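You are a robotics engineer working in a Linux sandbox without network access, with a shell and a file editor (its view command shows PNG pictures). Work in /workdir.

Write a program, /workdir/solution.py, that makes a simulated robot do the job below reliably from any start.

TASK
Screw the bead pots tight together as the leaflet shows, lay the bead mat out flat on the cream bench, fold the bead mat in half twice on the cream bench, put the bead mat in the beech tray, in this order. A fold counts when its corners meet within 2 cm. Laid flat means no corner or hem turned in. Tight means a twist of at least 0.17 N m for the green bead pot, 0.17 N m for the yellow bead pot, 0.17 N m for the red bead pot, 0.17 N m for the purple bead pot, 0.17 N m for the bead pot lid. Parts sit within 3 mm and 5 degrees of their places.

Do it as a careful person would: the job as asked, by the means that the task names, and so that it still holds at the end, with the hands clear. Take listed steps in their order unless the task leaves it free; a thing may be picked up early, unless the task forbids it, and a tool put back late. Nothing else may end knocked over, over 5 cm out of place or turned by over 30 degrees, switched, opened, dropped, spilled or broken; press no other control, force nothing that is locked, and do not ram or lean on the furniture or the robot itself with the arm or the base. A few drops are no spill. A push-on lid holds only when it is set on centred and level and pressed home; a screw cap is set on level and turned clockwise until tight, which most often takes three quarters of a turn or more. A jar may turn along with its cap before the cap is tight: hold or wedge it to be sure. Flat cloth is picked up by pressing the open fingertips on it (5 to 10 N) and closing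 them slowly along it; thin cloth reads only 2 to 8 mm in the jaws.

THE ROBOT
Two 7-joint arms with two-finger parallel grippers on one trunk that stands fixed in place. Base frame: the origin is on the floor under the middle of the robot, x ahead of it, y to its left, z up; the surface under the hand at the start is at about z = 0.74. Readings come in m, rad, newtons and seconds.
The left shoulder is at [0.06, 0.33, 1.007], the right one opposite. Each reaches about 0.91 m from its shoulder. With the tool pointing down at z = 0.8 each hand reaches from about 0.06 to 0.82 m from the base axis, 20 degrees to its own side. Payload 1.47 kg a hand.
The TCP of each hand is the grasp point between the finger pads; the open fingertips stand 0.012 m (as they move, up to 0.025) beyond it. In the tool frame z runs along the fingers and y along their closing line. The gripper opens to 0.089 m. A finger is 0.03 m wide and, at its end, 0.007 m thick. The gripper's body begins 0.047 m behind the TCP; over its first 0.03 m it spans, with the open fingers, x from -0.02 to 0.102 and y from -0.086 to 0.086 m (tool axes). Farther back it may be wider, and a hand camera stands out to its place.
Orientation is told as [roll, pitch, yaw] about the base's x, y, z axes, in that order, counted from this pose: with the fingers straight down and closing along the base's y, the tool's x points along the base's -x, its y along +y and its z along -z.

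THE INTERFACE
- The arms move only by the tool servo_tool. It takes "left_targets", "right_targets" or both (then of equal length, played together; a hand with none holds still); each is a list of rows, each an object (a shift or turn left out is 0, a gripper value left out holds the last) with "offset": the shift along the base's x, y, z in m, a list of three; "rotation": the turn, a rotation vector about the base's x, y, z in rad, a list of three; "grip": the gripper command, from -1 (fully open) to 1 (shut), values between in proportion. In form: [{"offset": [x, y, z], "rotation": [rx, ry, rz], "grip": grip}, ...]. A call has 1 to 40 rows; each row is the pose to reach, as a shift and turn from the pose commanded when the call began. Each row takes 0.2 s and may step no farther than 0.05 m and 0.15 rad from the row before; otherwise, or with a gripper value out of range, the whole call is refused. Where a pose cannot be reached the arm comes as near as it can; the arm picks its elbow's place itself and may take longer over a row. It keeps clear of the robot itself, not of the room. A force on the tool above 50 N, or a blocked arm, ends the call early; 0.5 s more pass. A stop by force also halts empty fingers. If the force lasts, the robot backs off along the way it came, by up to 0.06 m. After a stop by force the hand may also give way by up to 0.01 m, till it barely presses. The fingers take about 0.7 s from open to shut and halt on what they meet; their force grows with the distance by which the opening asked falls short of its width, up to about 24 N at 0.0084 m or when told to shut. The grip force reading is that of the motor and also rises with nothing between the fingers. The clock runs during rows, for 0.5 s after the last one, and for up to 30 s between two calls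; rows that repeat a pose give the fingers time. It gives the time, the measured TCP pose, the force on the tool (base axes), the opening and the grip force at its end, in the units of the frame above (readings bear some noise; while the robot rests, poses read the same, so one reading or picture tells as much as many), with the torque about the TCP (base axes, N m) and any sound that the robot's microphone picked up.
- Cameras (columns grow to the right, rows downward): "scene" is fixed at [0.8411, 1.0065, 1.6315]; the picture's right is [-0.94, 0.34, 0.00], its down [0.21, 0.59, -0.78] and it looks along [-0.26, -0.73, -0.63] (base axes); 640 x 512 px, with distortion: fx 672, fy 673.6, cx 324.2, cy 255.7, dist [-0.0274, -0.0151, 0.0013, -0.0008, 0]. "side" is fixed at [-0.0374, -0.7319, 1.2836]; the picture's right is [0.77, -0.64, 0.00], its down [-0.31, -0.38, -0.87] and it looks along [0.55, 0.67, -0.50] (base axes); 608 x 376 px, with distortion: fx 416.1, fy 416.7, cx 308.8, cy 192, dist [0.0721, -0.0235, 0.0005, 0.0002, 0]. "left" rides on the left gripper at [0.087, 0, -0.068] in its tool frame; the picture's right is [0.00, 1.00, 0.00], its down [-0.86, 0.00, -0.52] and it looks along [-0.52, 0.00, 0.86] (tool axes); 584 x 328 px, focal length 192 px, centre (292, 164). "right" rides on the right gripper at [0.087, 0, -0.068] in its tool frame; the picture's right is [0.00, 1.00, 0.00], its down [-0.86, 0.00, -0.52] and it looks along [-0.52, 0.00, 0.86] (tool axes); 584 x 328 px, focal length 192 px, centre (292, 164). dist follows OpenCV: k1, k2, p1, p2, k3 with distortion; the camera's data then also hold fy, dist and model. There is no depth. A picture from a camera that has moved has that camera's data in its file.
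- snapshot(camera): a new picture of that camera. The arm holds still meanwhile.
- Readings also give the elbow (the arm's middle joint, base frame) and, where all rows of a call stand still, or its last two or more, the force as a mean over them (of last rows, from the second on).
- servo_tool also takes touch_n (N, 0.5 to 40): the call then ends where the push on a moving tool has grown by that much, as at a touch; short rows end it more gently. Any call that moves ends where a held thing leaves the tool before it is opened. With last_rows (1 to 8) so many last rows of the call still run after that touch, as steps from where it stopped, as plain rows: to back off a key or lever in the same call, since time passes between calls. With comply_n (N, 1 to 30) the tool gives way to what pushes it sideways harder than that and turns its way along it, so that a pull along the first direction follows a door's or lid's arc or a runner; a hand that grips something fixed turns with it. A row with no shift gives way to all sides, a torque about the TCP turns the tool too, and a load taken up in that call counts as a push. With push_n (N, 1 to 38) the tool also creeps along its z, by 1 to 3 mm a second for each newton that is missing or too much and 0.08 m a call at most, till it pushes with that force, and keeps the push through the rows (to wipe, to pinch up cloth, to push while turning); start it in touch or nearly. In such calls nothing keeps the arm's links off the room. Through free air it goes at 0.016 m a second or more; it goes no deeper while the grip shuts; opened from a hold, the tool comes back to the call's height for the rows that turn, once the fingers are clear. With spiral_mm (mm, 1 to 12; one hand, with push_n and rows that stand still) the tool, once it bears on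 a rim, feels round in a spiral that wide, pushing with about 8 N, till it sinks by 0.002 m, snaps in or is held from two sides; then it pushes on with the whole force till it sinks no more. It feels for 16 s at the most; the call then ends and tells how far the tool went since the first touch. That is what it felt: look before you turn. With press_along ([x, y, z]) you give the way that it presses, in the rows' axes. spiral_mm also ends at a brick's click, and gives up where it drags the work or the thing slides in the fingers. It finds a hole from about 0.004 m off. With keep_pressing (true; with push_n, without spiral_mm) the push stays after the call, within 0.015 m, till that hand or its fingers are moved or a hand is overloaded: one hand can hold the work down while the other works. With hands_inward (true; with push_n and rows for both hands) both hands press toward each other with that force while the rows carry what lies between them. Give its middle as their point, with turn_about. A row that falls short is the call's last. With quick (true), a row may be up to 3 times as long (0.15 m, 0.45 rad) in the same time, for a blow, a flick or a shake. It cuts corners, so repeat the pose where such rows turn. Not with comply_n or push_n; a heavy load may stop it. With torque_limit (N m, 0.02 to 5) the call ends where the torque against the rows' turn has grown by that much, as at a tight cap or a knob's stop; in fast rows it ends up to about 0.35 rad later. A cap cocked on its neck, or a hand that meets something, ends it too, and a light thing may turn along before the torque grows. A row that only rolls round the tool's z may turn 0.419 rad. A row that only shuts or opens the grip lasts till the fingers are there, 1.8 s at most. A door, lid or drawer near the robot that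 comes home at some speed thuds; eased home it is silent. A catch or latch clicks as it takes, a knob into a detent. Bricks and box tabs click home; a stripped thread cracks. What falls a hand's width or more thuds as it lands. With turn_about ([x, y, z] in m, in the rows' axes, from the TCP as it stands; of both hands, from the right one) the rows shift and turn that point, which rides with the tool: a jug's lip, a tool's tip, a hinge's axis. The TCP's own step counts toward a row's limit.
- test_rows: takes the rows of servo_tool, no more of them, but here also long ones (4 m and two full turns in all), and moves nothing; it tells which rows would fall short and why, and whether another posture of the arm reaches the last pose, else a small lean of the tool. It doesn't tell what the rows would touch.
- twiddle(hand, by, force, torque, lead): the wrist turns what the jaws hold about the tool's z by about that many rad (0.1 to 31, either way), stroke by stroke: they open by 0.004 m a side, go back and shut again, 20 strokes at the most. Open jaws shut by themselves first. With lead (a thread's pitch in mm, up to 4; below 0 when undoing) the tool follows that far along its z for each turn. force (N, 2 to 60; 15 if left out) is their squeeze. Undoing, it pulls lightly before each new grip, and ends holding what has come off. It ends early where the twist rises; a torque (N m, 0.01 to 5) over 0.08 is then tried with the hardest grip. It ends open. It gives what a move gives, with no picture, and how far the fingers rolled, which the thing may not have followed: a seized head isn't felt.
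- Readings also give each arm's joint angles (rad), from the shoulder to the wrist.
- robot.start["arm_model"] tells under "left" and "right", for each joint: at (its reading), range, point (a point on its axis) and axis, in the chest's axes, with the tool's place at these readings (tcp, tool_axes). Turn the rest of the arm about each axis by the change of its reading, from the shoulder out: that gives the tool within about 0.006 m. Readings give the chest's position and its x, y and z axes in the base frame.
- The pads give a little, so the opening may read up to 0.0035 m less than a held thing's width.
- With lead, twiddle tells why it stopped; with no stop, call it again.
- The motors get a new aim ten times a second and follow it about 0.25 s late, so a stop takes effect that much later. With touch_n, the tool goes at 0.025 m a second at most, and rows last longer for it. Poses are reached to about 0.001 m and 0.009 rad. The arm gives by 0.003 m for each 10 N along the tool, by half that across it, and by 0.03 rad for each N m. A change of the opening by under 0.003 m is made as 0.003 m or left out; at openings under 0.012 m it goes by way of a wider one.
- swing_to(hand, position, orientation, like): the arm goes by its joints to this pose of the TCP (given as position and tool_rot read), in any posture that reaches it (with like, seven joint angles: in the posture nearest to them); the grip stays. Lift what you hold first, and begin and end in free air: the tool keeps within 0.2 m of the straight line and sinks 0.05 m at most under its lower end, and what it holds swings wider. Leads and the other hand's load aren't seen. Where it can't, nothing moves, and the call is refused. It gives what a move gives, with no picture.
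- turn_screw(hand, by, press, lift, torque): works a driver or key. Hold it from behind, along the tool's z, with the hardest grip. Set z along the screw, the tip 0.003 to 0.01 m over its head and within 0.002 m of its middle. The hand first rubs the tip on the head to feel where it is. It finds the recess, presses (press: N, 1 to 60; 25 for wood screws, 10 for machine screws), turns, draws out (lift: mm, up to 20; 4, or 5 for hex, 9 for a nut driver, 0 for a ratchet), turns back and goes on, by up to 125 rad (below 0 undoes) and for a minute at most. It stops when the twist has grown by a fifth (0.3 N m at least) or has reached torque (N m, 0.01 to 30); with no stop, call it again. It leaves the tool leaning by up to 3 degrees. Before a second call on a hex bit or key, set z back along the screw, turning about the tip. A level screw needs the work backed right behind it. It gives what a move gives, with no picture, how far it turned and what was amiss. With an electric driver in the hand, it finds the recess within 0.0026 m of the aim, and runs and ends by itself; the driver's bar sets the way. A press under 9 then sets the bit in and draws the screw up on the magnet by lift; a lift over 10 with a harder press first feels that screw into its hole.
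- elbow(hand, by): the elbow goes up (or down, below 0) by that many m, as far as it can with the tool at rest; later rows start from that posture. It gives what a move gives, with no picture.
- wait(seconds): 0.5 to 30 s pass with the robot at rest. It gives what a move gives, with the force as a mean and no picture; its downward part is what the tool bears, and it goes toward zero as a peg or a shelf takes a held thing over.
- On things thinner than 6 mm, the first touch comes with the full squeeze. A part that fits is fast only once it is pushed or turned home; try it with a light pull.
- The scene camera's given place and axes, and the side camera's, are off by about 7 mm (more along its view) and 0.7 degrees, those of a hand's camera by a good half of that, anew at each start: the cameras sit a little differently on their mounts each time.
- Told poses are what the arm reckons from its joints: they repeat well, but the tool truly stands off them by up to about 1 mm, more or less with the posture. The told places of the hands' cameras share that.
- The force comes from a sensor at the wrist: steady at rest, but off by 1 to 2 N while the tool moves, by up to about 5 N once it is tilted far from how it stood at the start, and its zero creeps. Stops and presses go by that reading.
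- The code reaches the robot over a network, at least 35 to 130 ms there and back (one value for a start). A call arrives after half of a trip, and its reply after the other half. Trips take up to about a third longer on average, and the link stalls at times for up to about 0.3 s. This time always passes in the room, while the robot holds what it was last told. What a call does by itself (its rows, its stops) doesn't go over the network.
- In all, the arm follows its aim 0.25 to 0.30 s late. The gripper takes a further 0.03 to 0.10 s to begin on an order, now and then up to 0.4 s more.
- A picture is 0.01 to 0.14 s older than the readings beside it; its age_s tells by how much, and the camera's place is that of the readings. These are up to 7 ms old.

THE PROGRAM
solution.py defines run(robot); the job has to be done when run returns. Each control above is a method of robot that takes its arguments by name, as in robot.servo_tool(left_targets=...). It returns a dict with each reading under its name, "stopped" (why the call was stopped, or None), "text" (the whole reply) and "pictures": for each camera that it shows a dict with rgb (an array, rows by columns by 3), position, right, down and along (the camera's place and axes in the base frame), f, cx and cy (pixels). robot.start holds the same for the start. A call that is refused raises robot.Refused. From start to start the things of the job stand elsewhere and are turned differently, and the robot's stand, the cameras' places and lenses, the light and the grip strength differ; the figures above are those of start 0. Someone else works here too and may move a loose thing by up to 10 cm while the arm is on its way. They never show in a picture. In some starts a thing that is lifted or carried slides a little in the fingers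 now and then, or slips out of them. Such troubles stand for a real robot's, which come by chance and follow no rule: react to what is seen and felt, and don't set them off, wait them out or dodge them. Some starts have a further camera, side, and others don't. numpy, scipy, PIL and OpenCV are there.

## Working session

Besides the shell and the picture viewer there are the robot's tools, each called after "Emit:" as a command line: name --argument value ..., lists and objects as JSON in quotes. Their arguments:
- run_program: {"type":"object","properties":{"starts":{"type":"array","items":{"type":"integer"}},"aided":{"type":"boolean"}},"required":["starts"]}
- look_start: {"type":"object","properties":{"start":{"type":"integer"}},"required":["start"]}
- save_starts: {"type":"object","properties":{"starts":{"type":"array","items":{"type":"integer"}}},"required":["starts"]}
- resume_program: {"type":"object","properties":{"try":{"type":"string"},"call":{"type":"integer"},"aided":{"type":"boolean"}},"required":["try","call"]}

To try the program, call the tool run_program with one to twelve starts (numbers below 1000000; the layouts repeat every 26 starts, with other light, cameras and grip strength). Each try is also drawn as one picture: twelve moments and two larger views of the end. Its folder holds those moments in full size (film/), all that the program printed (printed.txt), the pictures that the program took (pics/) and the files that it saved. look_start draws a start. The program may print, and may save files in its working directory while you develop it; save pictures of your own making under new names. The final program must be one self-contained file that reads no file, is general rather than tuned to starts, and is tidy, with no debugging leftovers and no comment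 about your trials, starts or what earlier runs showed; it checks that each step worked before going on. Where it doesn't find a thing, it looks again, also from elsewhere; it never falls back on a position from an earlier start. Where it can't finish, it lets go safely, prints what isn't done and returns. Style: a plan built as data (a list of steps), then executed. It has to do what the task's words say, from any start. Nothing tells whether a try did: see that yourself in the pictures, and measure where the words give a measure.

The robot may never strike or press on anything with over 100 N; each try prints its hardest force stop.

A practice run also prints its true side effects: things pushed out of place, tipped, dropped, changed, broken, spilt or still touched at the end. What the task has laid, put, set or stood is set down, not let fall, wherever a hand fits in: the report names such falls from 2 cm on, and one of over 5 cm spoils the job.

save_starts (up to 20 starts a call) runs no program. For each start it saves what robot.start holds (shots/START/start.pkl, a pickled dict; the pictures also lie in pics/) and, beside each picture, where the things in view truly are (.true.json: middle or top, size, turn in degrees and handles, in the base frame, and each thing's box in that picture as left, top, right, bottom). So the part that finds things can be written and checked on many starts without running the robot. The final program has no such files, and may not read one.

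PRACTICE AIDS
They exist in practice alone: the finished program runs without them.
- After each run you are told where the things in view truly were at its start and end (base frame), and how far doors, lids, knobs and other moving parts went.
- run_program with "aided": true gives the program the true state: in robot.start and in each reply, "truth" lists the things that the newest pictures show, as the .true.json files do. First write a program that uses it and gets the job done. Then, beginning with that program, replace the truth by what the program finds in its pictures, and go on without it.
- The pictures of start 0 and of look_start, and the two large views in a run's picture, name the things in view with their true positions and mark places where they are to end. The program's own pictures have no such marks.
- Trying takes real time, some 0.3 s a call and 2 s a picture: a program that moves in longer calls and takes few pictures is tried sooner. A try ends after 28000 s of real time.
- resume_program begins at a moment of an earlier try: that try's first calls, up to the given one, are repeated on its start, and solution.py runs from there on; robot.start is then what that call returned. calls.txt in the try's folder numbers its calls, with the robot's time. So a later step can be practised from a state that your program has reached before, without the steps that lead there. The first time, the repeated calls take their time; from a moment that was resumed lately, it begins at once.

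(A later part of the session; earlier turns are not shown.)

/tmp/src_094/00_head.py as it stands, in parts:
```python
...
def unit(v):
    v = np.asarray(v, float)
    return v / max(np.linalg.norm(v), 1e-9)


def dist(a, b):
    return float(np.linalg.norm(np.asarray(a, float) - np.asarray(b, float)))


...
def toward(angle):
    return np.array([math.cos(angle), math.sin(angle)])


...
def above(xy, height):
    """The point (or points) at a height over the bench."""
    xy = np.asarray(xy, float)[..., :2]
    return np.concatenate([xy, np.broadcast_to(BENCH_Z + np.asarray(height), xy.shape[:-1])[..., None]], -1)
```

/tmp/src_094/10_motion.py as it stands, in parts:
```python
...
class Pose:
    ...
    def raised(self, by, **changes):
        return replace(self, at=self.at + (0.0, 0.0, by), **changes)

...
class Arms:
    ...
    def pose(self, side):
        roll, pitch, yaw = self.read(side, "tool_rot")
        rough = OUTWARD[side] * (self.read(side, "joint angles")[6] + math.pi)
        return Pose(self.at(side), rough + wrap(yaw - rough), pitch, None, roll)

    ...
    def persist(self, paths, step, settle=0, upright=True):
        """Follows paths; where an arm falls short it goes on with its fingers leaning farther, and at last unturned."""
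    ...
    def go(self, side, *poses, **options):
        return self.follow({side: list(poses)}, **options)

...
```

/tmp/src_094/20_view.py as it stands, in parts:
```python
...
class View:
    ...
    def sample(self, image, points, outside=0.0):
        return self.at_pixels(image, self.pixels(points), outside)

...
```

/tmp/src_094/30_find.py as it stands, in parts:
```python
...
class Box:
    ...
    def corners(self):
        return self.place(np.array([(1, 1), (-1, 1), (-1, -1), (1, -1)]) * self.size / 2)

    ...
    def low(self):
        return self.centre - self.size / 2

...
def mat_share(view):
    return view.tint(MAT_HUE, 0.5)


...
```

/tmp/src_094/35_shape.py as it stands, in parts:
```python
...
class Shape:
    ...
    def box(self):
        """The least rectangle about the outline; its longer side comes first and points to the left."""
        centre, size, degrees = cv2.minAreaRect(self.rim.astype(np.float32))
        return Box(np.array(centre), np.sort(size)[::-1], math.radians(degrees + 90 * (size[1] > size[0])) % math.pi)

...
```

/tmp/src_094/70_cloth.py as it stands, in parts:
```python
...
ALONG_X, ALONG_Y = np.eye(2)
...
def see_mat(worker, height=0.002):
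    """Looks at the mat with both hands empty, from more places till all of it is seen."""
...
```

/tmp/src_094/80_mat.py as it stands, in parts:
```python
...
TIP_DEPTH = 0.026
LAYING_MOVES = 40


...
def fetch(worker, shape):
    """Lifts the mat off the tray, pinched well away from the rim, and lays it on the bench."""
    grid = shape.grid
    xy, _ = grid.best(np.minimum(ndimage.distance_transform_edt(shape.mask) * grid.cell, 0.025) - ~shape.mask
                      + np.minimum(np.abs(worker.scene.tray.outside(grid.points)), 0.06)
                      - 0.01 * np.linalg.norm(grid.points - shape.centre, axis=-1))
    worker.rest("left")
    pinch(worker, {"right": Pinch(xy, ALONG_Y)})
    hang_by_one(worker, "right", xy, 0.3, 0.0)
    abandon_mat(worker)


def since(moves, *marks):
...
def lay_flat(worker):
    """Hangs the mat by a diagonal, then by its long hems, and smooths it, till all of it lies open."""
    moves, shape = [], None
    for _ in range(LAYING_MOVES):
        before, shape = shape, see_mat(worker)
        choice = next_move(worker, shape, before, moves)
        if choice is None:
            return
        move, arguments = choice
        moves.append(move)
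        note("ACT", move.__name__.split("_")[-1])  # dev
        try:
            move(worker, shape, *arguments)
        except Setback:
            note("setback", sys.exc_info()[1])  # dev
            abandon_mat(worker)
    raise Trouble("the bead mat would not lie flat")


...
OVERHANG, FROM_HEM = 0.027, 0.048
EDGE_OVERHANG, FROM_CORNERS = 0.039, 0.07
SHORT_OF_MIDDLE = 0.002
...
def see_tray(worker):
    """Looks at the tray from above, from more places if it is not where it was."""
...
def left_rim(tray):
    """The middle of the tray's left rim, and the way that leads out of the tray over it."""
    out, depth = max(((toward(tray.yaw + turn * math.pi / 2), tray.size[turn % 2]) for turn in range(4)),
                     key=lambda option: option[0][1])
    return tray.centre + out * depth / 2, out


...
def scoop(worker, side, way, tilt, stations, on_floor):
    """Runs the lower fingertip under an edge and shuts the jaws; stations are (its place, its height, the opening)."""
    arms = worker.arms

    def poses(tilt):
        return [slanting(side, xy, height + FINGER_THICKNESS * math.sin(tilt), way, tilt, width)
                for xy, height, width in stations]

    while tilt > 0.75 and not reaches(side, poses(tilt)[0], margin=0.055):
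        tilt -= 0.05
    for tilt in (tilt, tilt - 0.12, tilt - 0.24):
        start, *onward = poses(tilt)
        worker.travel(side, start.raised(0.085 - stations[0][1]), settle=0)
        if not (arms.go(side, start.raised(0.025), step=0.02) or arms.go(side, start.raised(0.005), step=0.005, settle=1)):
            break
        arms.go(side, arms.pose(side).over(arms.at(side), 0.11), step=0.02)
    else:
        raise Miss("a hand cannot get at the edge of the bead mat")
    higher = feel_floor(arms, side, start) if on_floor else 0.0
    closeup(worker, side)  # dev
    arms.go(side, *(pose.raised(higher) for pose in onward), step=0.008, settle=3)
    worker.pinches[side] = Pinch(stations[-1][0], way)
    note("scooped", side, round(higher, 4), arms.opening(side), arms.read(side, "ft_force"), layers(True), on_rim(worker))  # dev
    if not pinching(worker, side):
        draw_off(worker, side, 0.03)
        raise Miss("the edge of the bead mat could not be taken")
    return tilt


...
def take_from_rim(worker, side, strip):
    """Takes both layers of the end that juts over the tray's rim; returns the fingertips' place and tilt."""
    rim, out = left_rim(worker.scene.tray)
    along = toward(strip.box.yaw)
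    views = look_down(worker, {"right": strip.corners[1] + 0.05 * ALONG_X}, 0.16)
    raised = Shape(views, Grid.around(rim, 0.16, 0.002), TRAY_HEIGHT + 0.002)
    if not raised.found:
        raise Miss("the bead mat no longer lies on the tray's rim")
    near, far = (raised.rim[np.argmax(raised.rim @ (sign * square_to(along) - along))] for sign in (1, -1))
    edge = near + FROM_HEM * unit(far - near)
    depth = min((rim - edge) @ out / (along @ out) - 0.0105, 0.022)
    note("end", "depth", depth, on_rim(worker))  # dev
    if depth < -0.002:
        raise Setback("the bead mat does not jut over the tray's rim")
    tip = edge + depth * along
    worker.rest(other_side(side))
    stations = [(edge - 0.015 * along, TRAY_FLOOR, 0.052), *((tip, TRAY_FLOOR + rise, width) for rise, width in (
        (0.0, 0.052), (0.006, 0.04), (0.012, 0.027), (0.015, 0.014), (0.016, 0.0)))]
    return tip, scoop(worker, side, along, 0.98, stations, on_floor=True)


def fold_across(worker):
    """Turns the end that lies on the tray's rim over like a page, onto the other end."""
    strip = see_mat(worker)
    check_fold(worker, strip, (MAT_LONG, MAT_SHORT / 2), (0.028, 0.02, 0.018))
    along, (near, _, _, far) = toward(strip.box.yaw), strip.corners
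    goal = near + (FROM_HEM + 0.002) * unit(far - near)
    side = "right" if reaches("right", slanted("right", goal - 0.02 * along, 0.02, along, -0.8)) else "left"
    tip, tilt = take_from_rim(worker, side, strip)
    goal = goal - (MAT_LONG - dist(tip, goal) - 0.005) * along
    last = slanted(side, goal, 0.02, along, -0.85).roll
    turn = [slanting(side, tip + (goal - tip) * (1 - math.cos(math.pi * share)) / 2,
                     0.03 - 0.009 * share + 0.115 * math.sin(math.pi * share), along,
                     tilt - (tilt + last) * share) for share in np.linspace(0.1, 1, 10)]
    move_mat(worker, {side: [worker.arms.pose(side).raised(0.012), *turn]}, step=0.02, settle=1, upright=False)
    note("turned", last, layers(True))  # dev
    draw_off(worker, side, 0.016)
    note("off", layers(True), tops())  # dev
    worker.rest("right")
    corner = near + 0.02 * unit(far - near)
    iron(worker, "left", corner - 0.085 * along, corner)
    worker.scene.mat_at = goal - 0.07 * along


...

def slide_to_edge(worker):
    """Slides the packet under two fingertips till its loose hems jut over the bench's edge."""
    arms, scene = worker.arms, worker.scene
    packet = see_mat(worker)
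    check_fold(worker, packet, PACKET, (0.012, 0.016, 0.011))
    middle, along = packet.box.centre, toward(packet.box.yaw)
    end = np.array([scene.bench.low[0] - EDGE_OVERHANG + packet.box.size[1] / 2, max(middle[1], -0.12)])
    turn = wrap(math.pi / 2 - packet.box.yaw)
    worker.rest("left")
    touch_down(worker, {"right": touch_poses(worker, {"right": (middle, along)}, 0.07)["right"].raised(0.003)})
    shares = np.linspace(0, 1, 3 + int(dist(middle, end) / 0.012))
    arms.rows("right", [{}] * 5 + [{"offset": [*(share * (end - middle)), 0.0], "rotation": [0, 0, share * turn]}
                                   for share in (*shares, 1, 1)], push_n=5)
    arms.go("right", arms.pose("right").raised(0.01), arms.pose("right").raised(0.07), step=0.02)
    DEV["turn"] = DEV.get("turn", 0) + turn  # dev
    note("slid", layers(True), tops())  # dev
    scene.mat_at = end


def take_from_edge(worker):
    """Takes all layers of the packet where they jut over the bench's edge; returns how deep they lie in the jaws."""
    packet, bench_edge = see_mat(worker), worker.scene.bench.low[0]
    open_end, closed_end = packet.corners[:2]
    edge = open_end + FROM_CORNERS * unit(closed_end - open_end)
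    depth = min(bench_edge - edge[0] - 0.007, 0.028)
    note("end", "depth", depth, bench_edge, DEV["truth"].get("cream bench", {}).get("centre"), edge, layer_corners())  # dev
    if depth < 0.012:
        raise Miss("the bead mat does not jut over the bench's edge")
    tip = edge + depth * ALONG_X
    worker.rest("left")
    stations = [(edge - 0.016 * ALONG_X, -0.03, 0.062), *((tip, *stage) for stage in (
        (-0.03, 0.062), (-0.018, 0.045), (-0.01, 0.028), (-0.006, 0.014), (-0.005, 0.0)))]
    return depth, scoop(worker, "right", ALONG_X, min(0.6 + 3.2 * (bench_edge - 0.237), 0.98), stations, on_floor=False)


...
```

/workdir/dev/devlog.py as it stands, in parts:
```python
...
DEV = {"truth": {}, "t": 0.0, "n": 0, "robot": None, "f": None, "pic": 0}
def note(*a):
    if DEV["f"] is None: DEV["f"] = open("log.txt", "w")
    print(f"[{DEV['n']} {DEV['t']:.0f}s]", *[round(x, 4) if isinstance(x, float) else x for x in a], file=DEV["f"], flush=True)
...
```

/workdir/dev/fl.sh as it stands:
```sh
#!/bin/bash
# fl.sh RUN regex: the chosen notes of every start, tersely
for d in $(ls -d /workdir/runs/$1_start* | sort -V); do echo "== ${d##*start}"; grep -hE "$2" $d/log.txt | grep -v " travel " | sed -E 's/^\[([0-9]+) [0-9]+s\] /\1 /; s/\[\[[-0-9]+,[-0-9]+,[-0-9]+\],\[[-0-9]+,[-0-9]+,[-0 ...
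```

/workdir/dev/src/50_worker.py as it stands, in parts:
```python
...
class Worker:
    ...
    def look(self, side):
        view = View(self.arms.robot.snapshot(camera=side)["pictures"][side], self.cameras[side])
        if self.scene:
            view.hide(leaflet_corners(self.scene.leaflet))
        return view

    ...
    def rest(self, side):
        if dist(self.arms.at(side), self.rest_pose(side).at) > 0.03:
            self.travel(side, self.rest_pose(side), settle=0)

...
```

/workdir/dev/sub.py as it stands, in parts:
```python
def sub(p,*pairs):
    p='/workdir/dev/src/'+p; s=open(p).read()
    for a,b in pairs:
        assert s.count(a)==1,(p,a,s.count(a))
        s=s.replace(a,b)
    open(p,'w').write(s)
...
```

```bash
cd /workdir/dev; cat > /tmp/e.py <<'EOF'
from sub import *
sub('80_mat.py',
 ('(FROM_HEM + 0.002) * unit(far - near)\n    side','FROM_HEM * unit(far - near)\n    side'),
 ('dist(tip, goal) - 0.005) * along','dist(tip, goal) - 0.002) * along'),
 ('EDGE_OVERHANG, FROM_CORNERS = 0.039, 0.07','EDGE_OVERHANG, FROM_CORNERS = 0.033, 0.07'),
 ('for tilt in (tilt, tilt - 0.12, tilt - 0.24):','for tilt in tilt - np.array([0.0, 0.08, 0.16, 0.24]):'),
 ('''        if not (arms.go(side, start.raised(0.025), step=0.02) or arms.go(side, start.raised(0.005), step=0.005, settle=1)):
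''','''        if not (arms.go(side, start.raised(0.025), step=0.02)
                or arms.go(side, start.raised(0.005 if on_floor else -0.004), step=0.005, settle=1)):
'''),
 ('''    arms.go(side, *(pose.raised(higher) for pose in onward), step=0.008, settle=3)
''','''    arms.persist({side: [pose.raised(higher) for pose in onward]}, step=0.008, settle=3, upright=False)
'''),
 ('def slide_to_edge(worker):','''def see_bench_edge(worker):
    """The x of the bench's near edge, as the right hand sees it from where it is."""
    view, rough = worker.look("right"), worker.scene.bench.low[0]
    xs = rough + np.arange(-0.02, 0.02, 0.0005)
    points = above(np.stack(np.meshgrid(xs, view.origin[1] + np.arange(-0.2, 0.2, 0.005)), -1), 0.0)
    bare = ((view.sample(view.clear, points) > 0.99) & (view.sample(mat_share(view), points) < 0.3)).all(1)
    if bare.sum() < 10:
        return rough
    edge = xs[ndimage.gaussian_filter1d(np.median(view.sample(view.light, points[bare]), axis=0), 3, order=1).argmax()]
    note("bench edge", edge, rough, bare.sum())  # dev
    return edge if abs(edge - rough) < 0.013 else rough


def slide_to_edge(worker):'''),
 ('''till its loose hems jut over the bench's edge."""''','''till its loose hems jut over the bench's edge; returns that edge's x."""'''),
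 ('''    middle, along = packet.box.centre, toward(packet.box.yaw)
    end = np.array([scene.bench.low[0] - EDGE_OVERHANG + packet.box.size[1] / 2, max(middle[1], -0.12)])''',
  '''    middle, along, bench_edge = packet.box.centre, toward(packet.box.yaw), see_bench_edge(worker)
    end = np.array([bench_edge - EDGE_OVERHANG + packet.box.size[1] / 2, max(middle[1], -0.1)])'''),
 ('''    scene.mat_at = end


def take_from_edge(worker):''','''    scene.mat_at = end
    return bench_edge


def take_from_edge(worker, bench_edge):'''),
 ('''    packet, bench_edge = see_mat(worker), worker.scene.bench.low[0]
    open_end, closed_end = packet.corners[:2]''','''    open_end, closed_end = see_mat(worker).corners[:2]'''),
 ('bench_edge - edge[0] - 0.007, 0.028)','bench_edge - edge[0] - 0.006, 0.028)'),
 ('''    tip = edge + depth * ALONG_X
    worker.rest("left")
    stations = [(edge - 0.016 * ALONG_X, -0.03, 0.062), *((tip, *stage) for stage in (
        (-0.03, 0.062), (-0.018, 0.045), (-0.01, 0.028), (-0.006, 0.014), (-0.005, 0.0)))]
    return depth, scoop(worker, "right", ALONG_X, min(0.6 + 3.2 * (bench_edge - 0.237), 0.98), stations, on_floor=False)''',
  '''    worker.rest("left")
    stations = [(edge - 0.012 * ALONG_X, -0.026, 0.085),
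                *((edge + depth * min(1.5 - 1.1 * share, 1) * ALONG_X, -0.026 * share ** 1.4, 0.085 * share)
                  for share in np.linspace(1, 0, 8))]
    tilt = DEV.get("tilt", min(0.58 + 3.2 * (bench_edge - 0.237), 0.95))
    return depth, scoop(worker, "right", ALONG_X, tilt, stations, on_floor=False)'''),
 ('''    slide_to_edge(worker)
    tray = see_tray(worker)
    _, out = left_rim(tray)
    depth, tilt = take_from_edge(worker)''','''    bench_edge = slide_to_edge(worker)
    tray = see_tray(worker)
    _, out = left_rim(tray)
    depth, tilt = take_from_edge(worker, bench_edge)'''),
 ('''        move, arguments = choice
''','''        if worker.arms.now["time_s"] > PATIENCE:
            break
        move, arguments = choice
'''),
 ('LAYING_MOVES = 40\n','LAYING_MOVES, PATIENCE = 60, 1200\n'))
EOF
PYTHONPATH=. python3 /tmp/e.py; cat ex.sh; ./ex.sh 'calibrated(w,"080_start11"); match_order([[-4,2,2],[0,-1,3],[4,-3,19]]); DEV["tilt"]=0.55; put_in_tray(w)'
```

```text
#!/bin/bash
# ex.sh 'python statement': a resumed experiment
cd /workdir/dev; printf 'def MAIN(robot):\n    w = resumed(robot)\n    %s\n' "$1" > x/e5.py; python3 build.py x/lib.py x/bed.py x/f.py x/g.py x/h.py x/e5.py
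```

Emit:
resume_program --try "083_start11" --call 197 --aided true

```text
start 11: the program ran to its end; ended at 455 s after 46 calls; force stops 0; side effects: none; picture: runs/096_start11/film.png
truly, at the start (base frame, m): blue bead pot middle [0.634, -0.041, 0.756], turned 82.0 degrees; green bead pot middle [0.413, -0.046, 0.756], turned -60.0 degrees; yellow bead pot middle [0.555, 0.132, 0.756], turned -67.0 degrees; red bead pot middle [0.584, 0.042, 0.756], turned 88.0 degrees; purple bead pot middle [0.526, -0.113, 0.756], turned 71.0 degrees; bead pot lid middle [0.619, 0.237, 0.747], turned -8.0 degrees; bead mat middle [0.47, 0.307, 0.758], its own corners [[0.419, 0.42, 0.754], [0.502, 0.33, 0.75], [0.48, 0.265, 0.771], [0.494, 0.382, 0.741]], 26% lying open; cream bench top [0.587, -0.04, 0.74], turned -90.0 degrees; beech tray top [0.48, -0.381, 0.745], turned -86.0 degrees; beech tray middle [0.48, -0.381, 0.752], turned -86.0 degrees; bead pot leaflet middle [0.781, -0.04, 0.873], turned -90.0 degrees
truly, at the end (base frame, m): blue bead pot middle [0.533, -0.63, 0.756], turned 10.0 degrees; green bead pot middle [0.658, -0.626, 0.756], turned -45.0 degrees; yellow bead pot middle [0.694, 0.525, 0.756], turned -43.0 degrees; red bead pot middle [0.633, 0.526, 0.756], turned 93.0 degrees; purple bead pot middle [0.597, -0.626, 0.756], turned 70.0 degrees; bead pot lid middle [0.571, 0.527, 0.747], turned -51.0 degrees; bead mat middle [0.479, -0.348, 0.761], its own corners [[0.535, -0.272, 0.757], [0.537, -0.318, 0.746], [0.551, -0.288, 0.752], [0.528, -0.277, 0.757]], 26% lying open; cream bench top [0.587, -0.04, 0.74], turned -90.0 degrees; beech tray top [0.48, -0.382, 0.745], turned -86.0 degrees; beech tray middle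 [0.48, -0.382, 0.752], turned -86.0 degrees; bead pot leaflet middle [0.781, -0.04, 0.873], turned -90.0 degrees
<run_path>.Setback: the corners of the fold do not meet
```

```bash
cd /workdir/dev; ./fl.sh 096 'bench edge|folded\?|scooped|SETBACK|slid|hung|end depth|laid \[|in tray| ! |Error|line' 200
```

```text
== 11
9 folded? [4.8 8. ] -1 0.266 4.3 Q[[-4,2,2],[0,-1,3],[4,-3,19]] GAP 20
10 bench edge 0.2775 0.287 74
17 slid Q[[-2,5,-1],[-7,0,9],[-13,-2,22]] top 15
26 end depth 0.0194 0.2775 None [ 0.2521 -0.028 ] [[ 0.259 0.047 -0.025]
33 scooped right 0 0.0071 [-0.3 -0.5 -0.4] Q[[-2,4,0],[-15,-12,5],[-25,-19,15]] rim -330/-31 -326/-31 -310/-16 -316/-26
35 hung Q[[-6,-2,1],[-1,-10,21],[8,-17,36]] top 185
38 laid [-0.3 -0.7 -0.3] Q[[-5,7,0],[42,9,-11],[13,23,11]]
44 in tray 0.0239
44 folded? [ 8.3 40. ] 6 0.274 22.8 Q[[-5,7,0],[41,9,-11],[11,23,-5]] GAP 47
 File "solution.py",line 2313,in put_in_tray
 File "solution.py",line 2063,in check_fold
```

```bash
cd /workdir/dev; ls src; wc -l src/*; grep -n "DEV\|PATIENCE" src/*.py | head -30
```

```text
00_head.py
10_motion.py
20_view.py
30_find.py
35_shape.py
40_scene.py
50_worker.py
60_pots.py
70_cloth.py
80_mat.py
90_plan.py
    79 src/00_head.py
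   239 src/10_motion.py
   141 src/20_view.py
   252 src/30_find.py
   104 src/35_shape.py
   124 src/40_scene.py
   201 src/50_worker.py
   375 src/60_pots.py
   273 src/70_cloth.py
   527 src/80_mat.py
    69 src/90_plan.py
  2384 total
src/50_worker.py:61:        DEV["n"] > 13 and note("   fit", part.name, contrast)  # dev
src/80_mat.py:4:LAYING_MOVES, PATIENCE = 60, 1200
src/80_mat.py:219:        if worker.arms.now["time_s"] > PATIENCE:
src/80_mat.py:247:            note("tray", tray.centre, round(tray.yaw, 3), DEV["truth"].get("beech tray", {}).get("centre"), DEV["truth"].get("beech tray", {}).get("yaw"))  # dev
src/80_mat.py:303:    DEV["turn"] = 0.0  # dev
src/80_mat.py:482:    DEV["turn"] = DEV.get("turn", 0) + turn  # dev
src/80_mat.py:493:    note("end", "depth", depth, bench_edge, DEV["truth"].get("cream bench", {}).get("centre"), edge, layer_corners())  # dev
src/80_mat.py:500:    tilt = DEV.get("tilt", min(0.58 + 3.2 * (bench_edge - 0.237), 0.95))
src/80_mat.py:516:    DEV["turn"] = DEV.get("turn", 0) + heading(-out)  # dev
```

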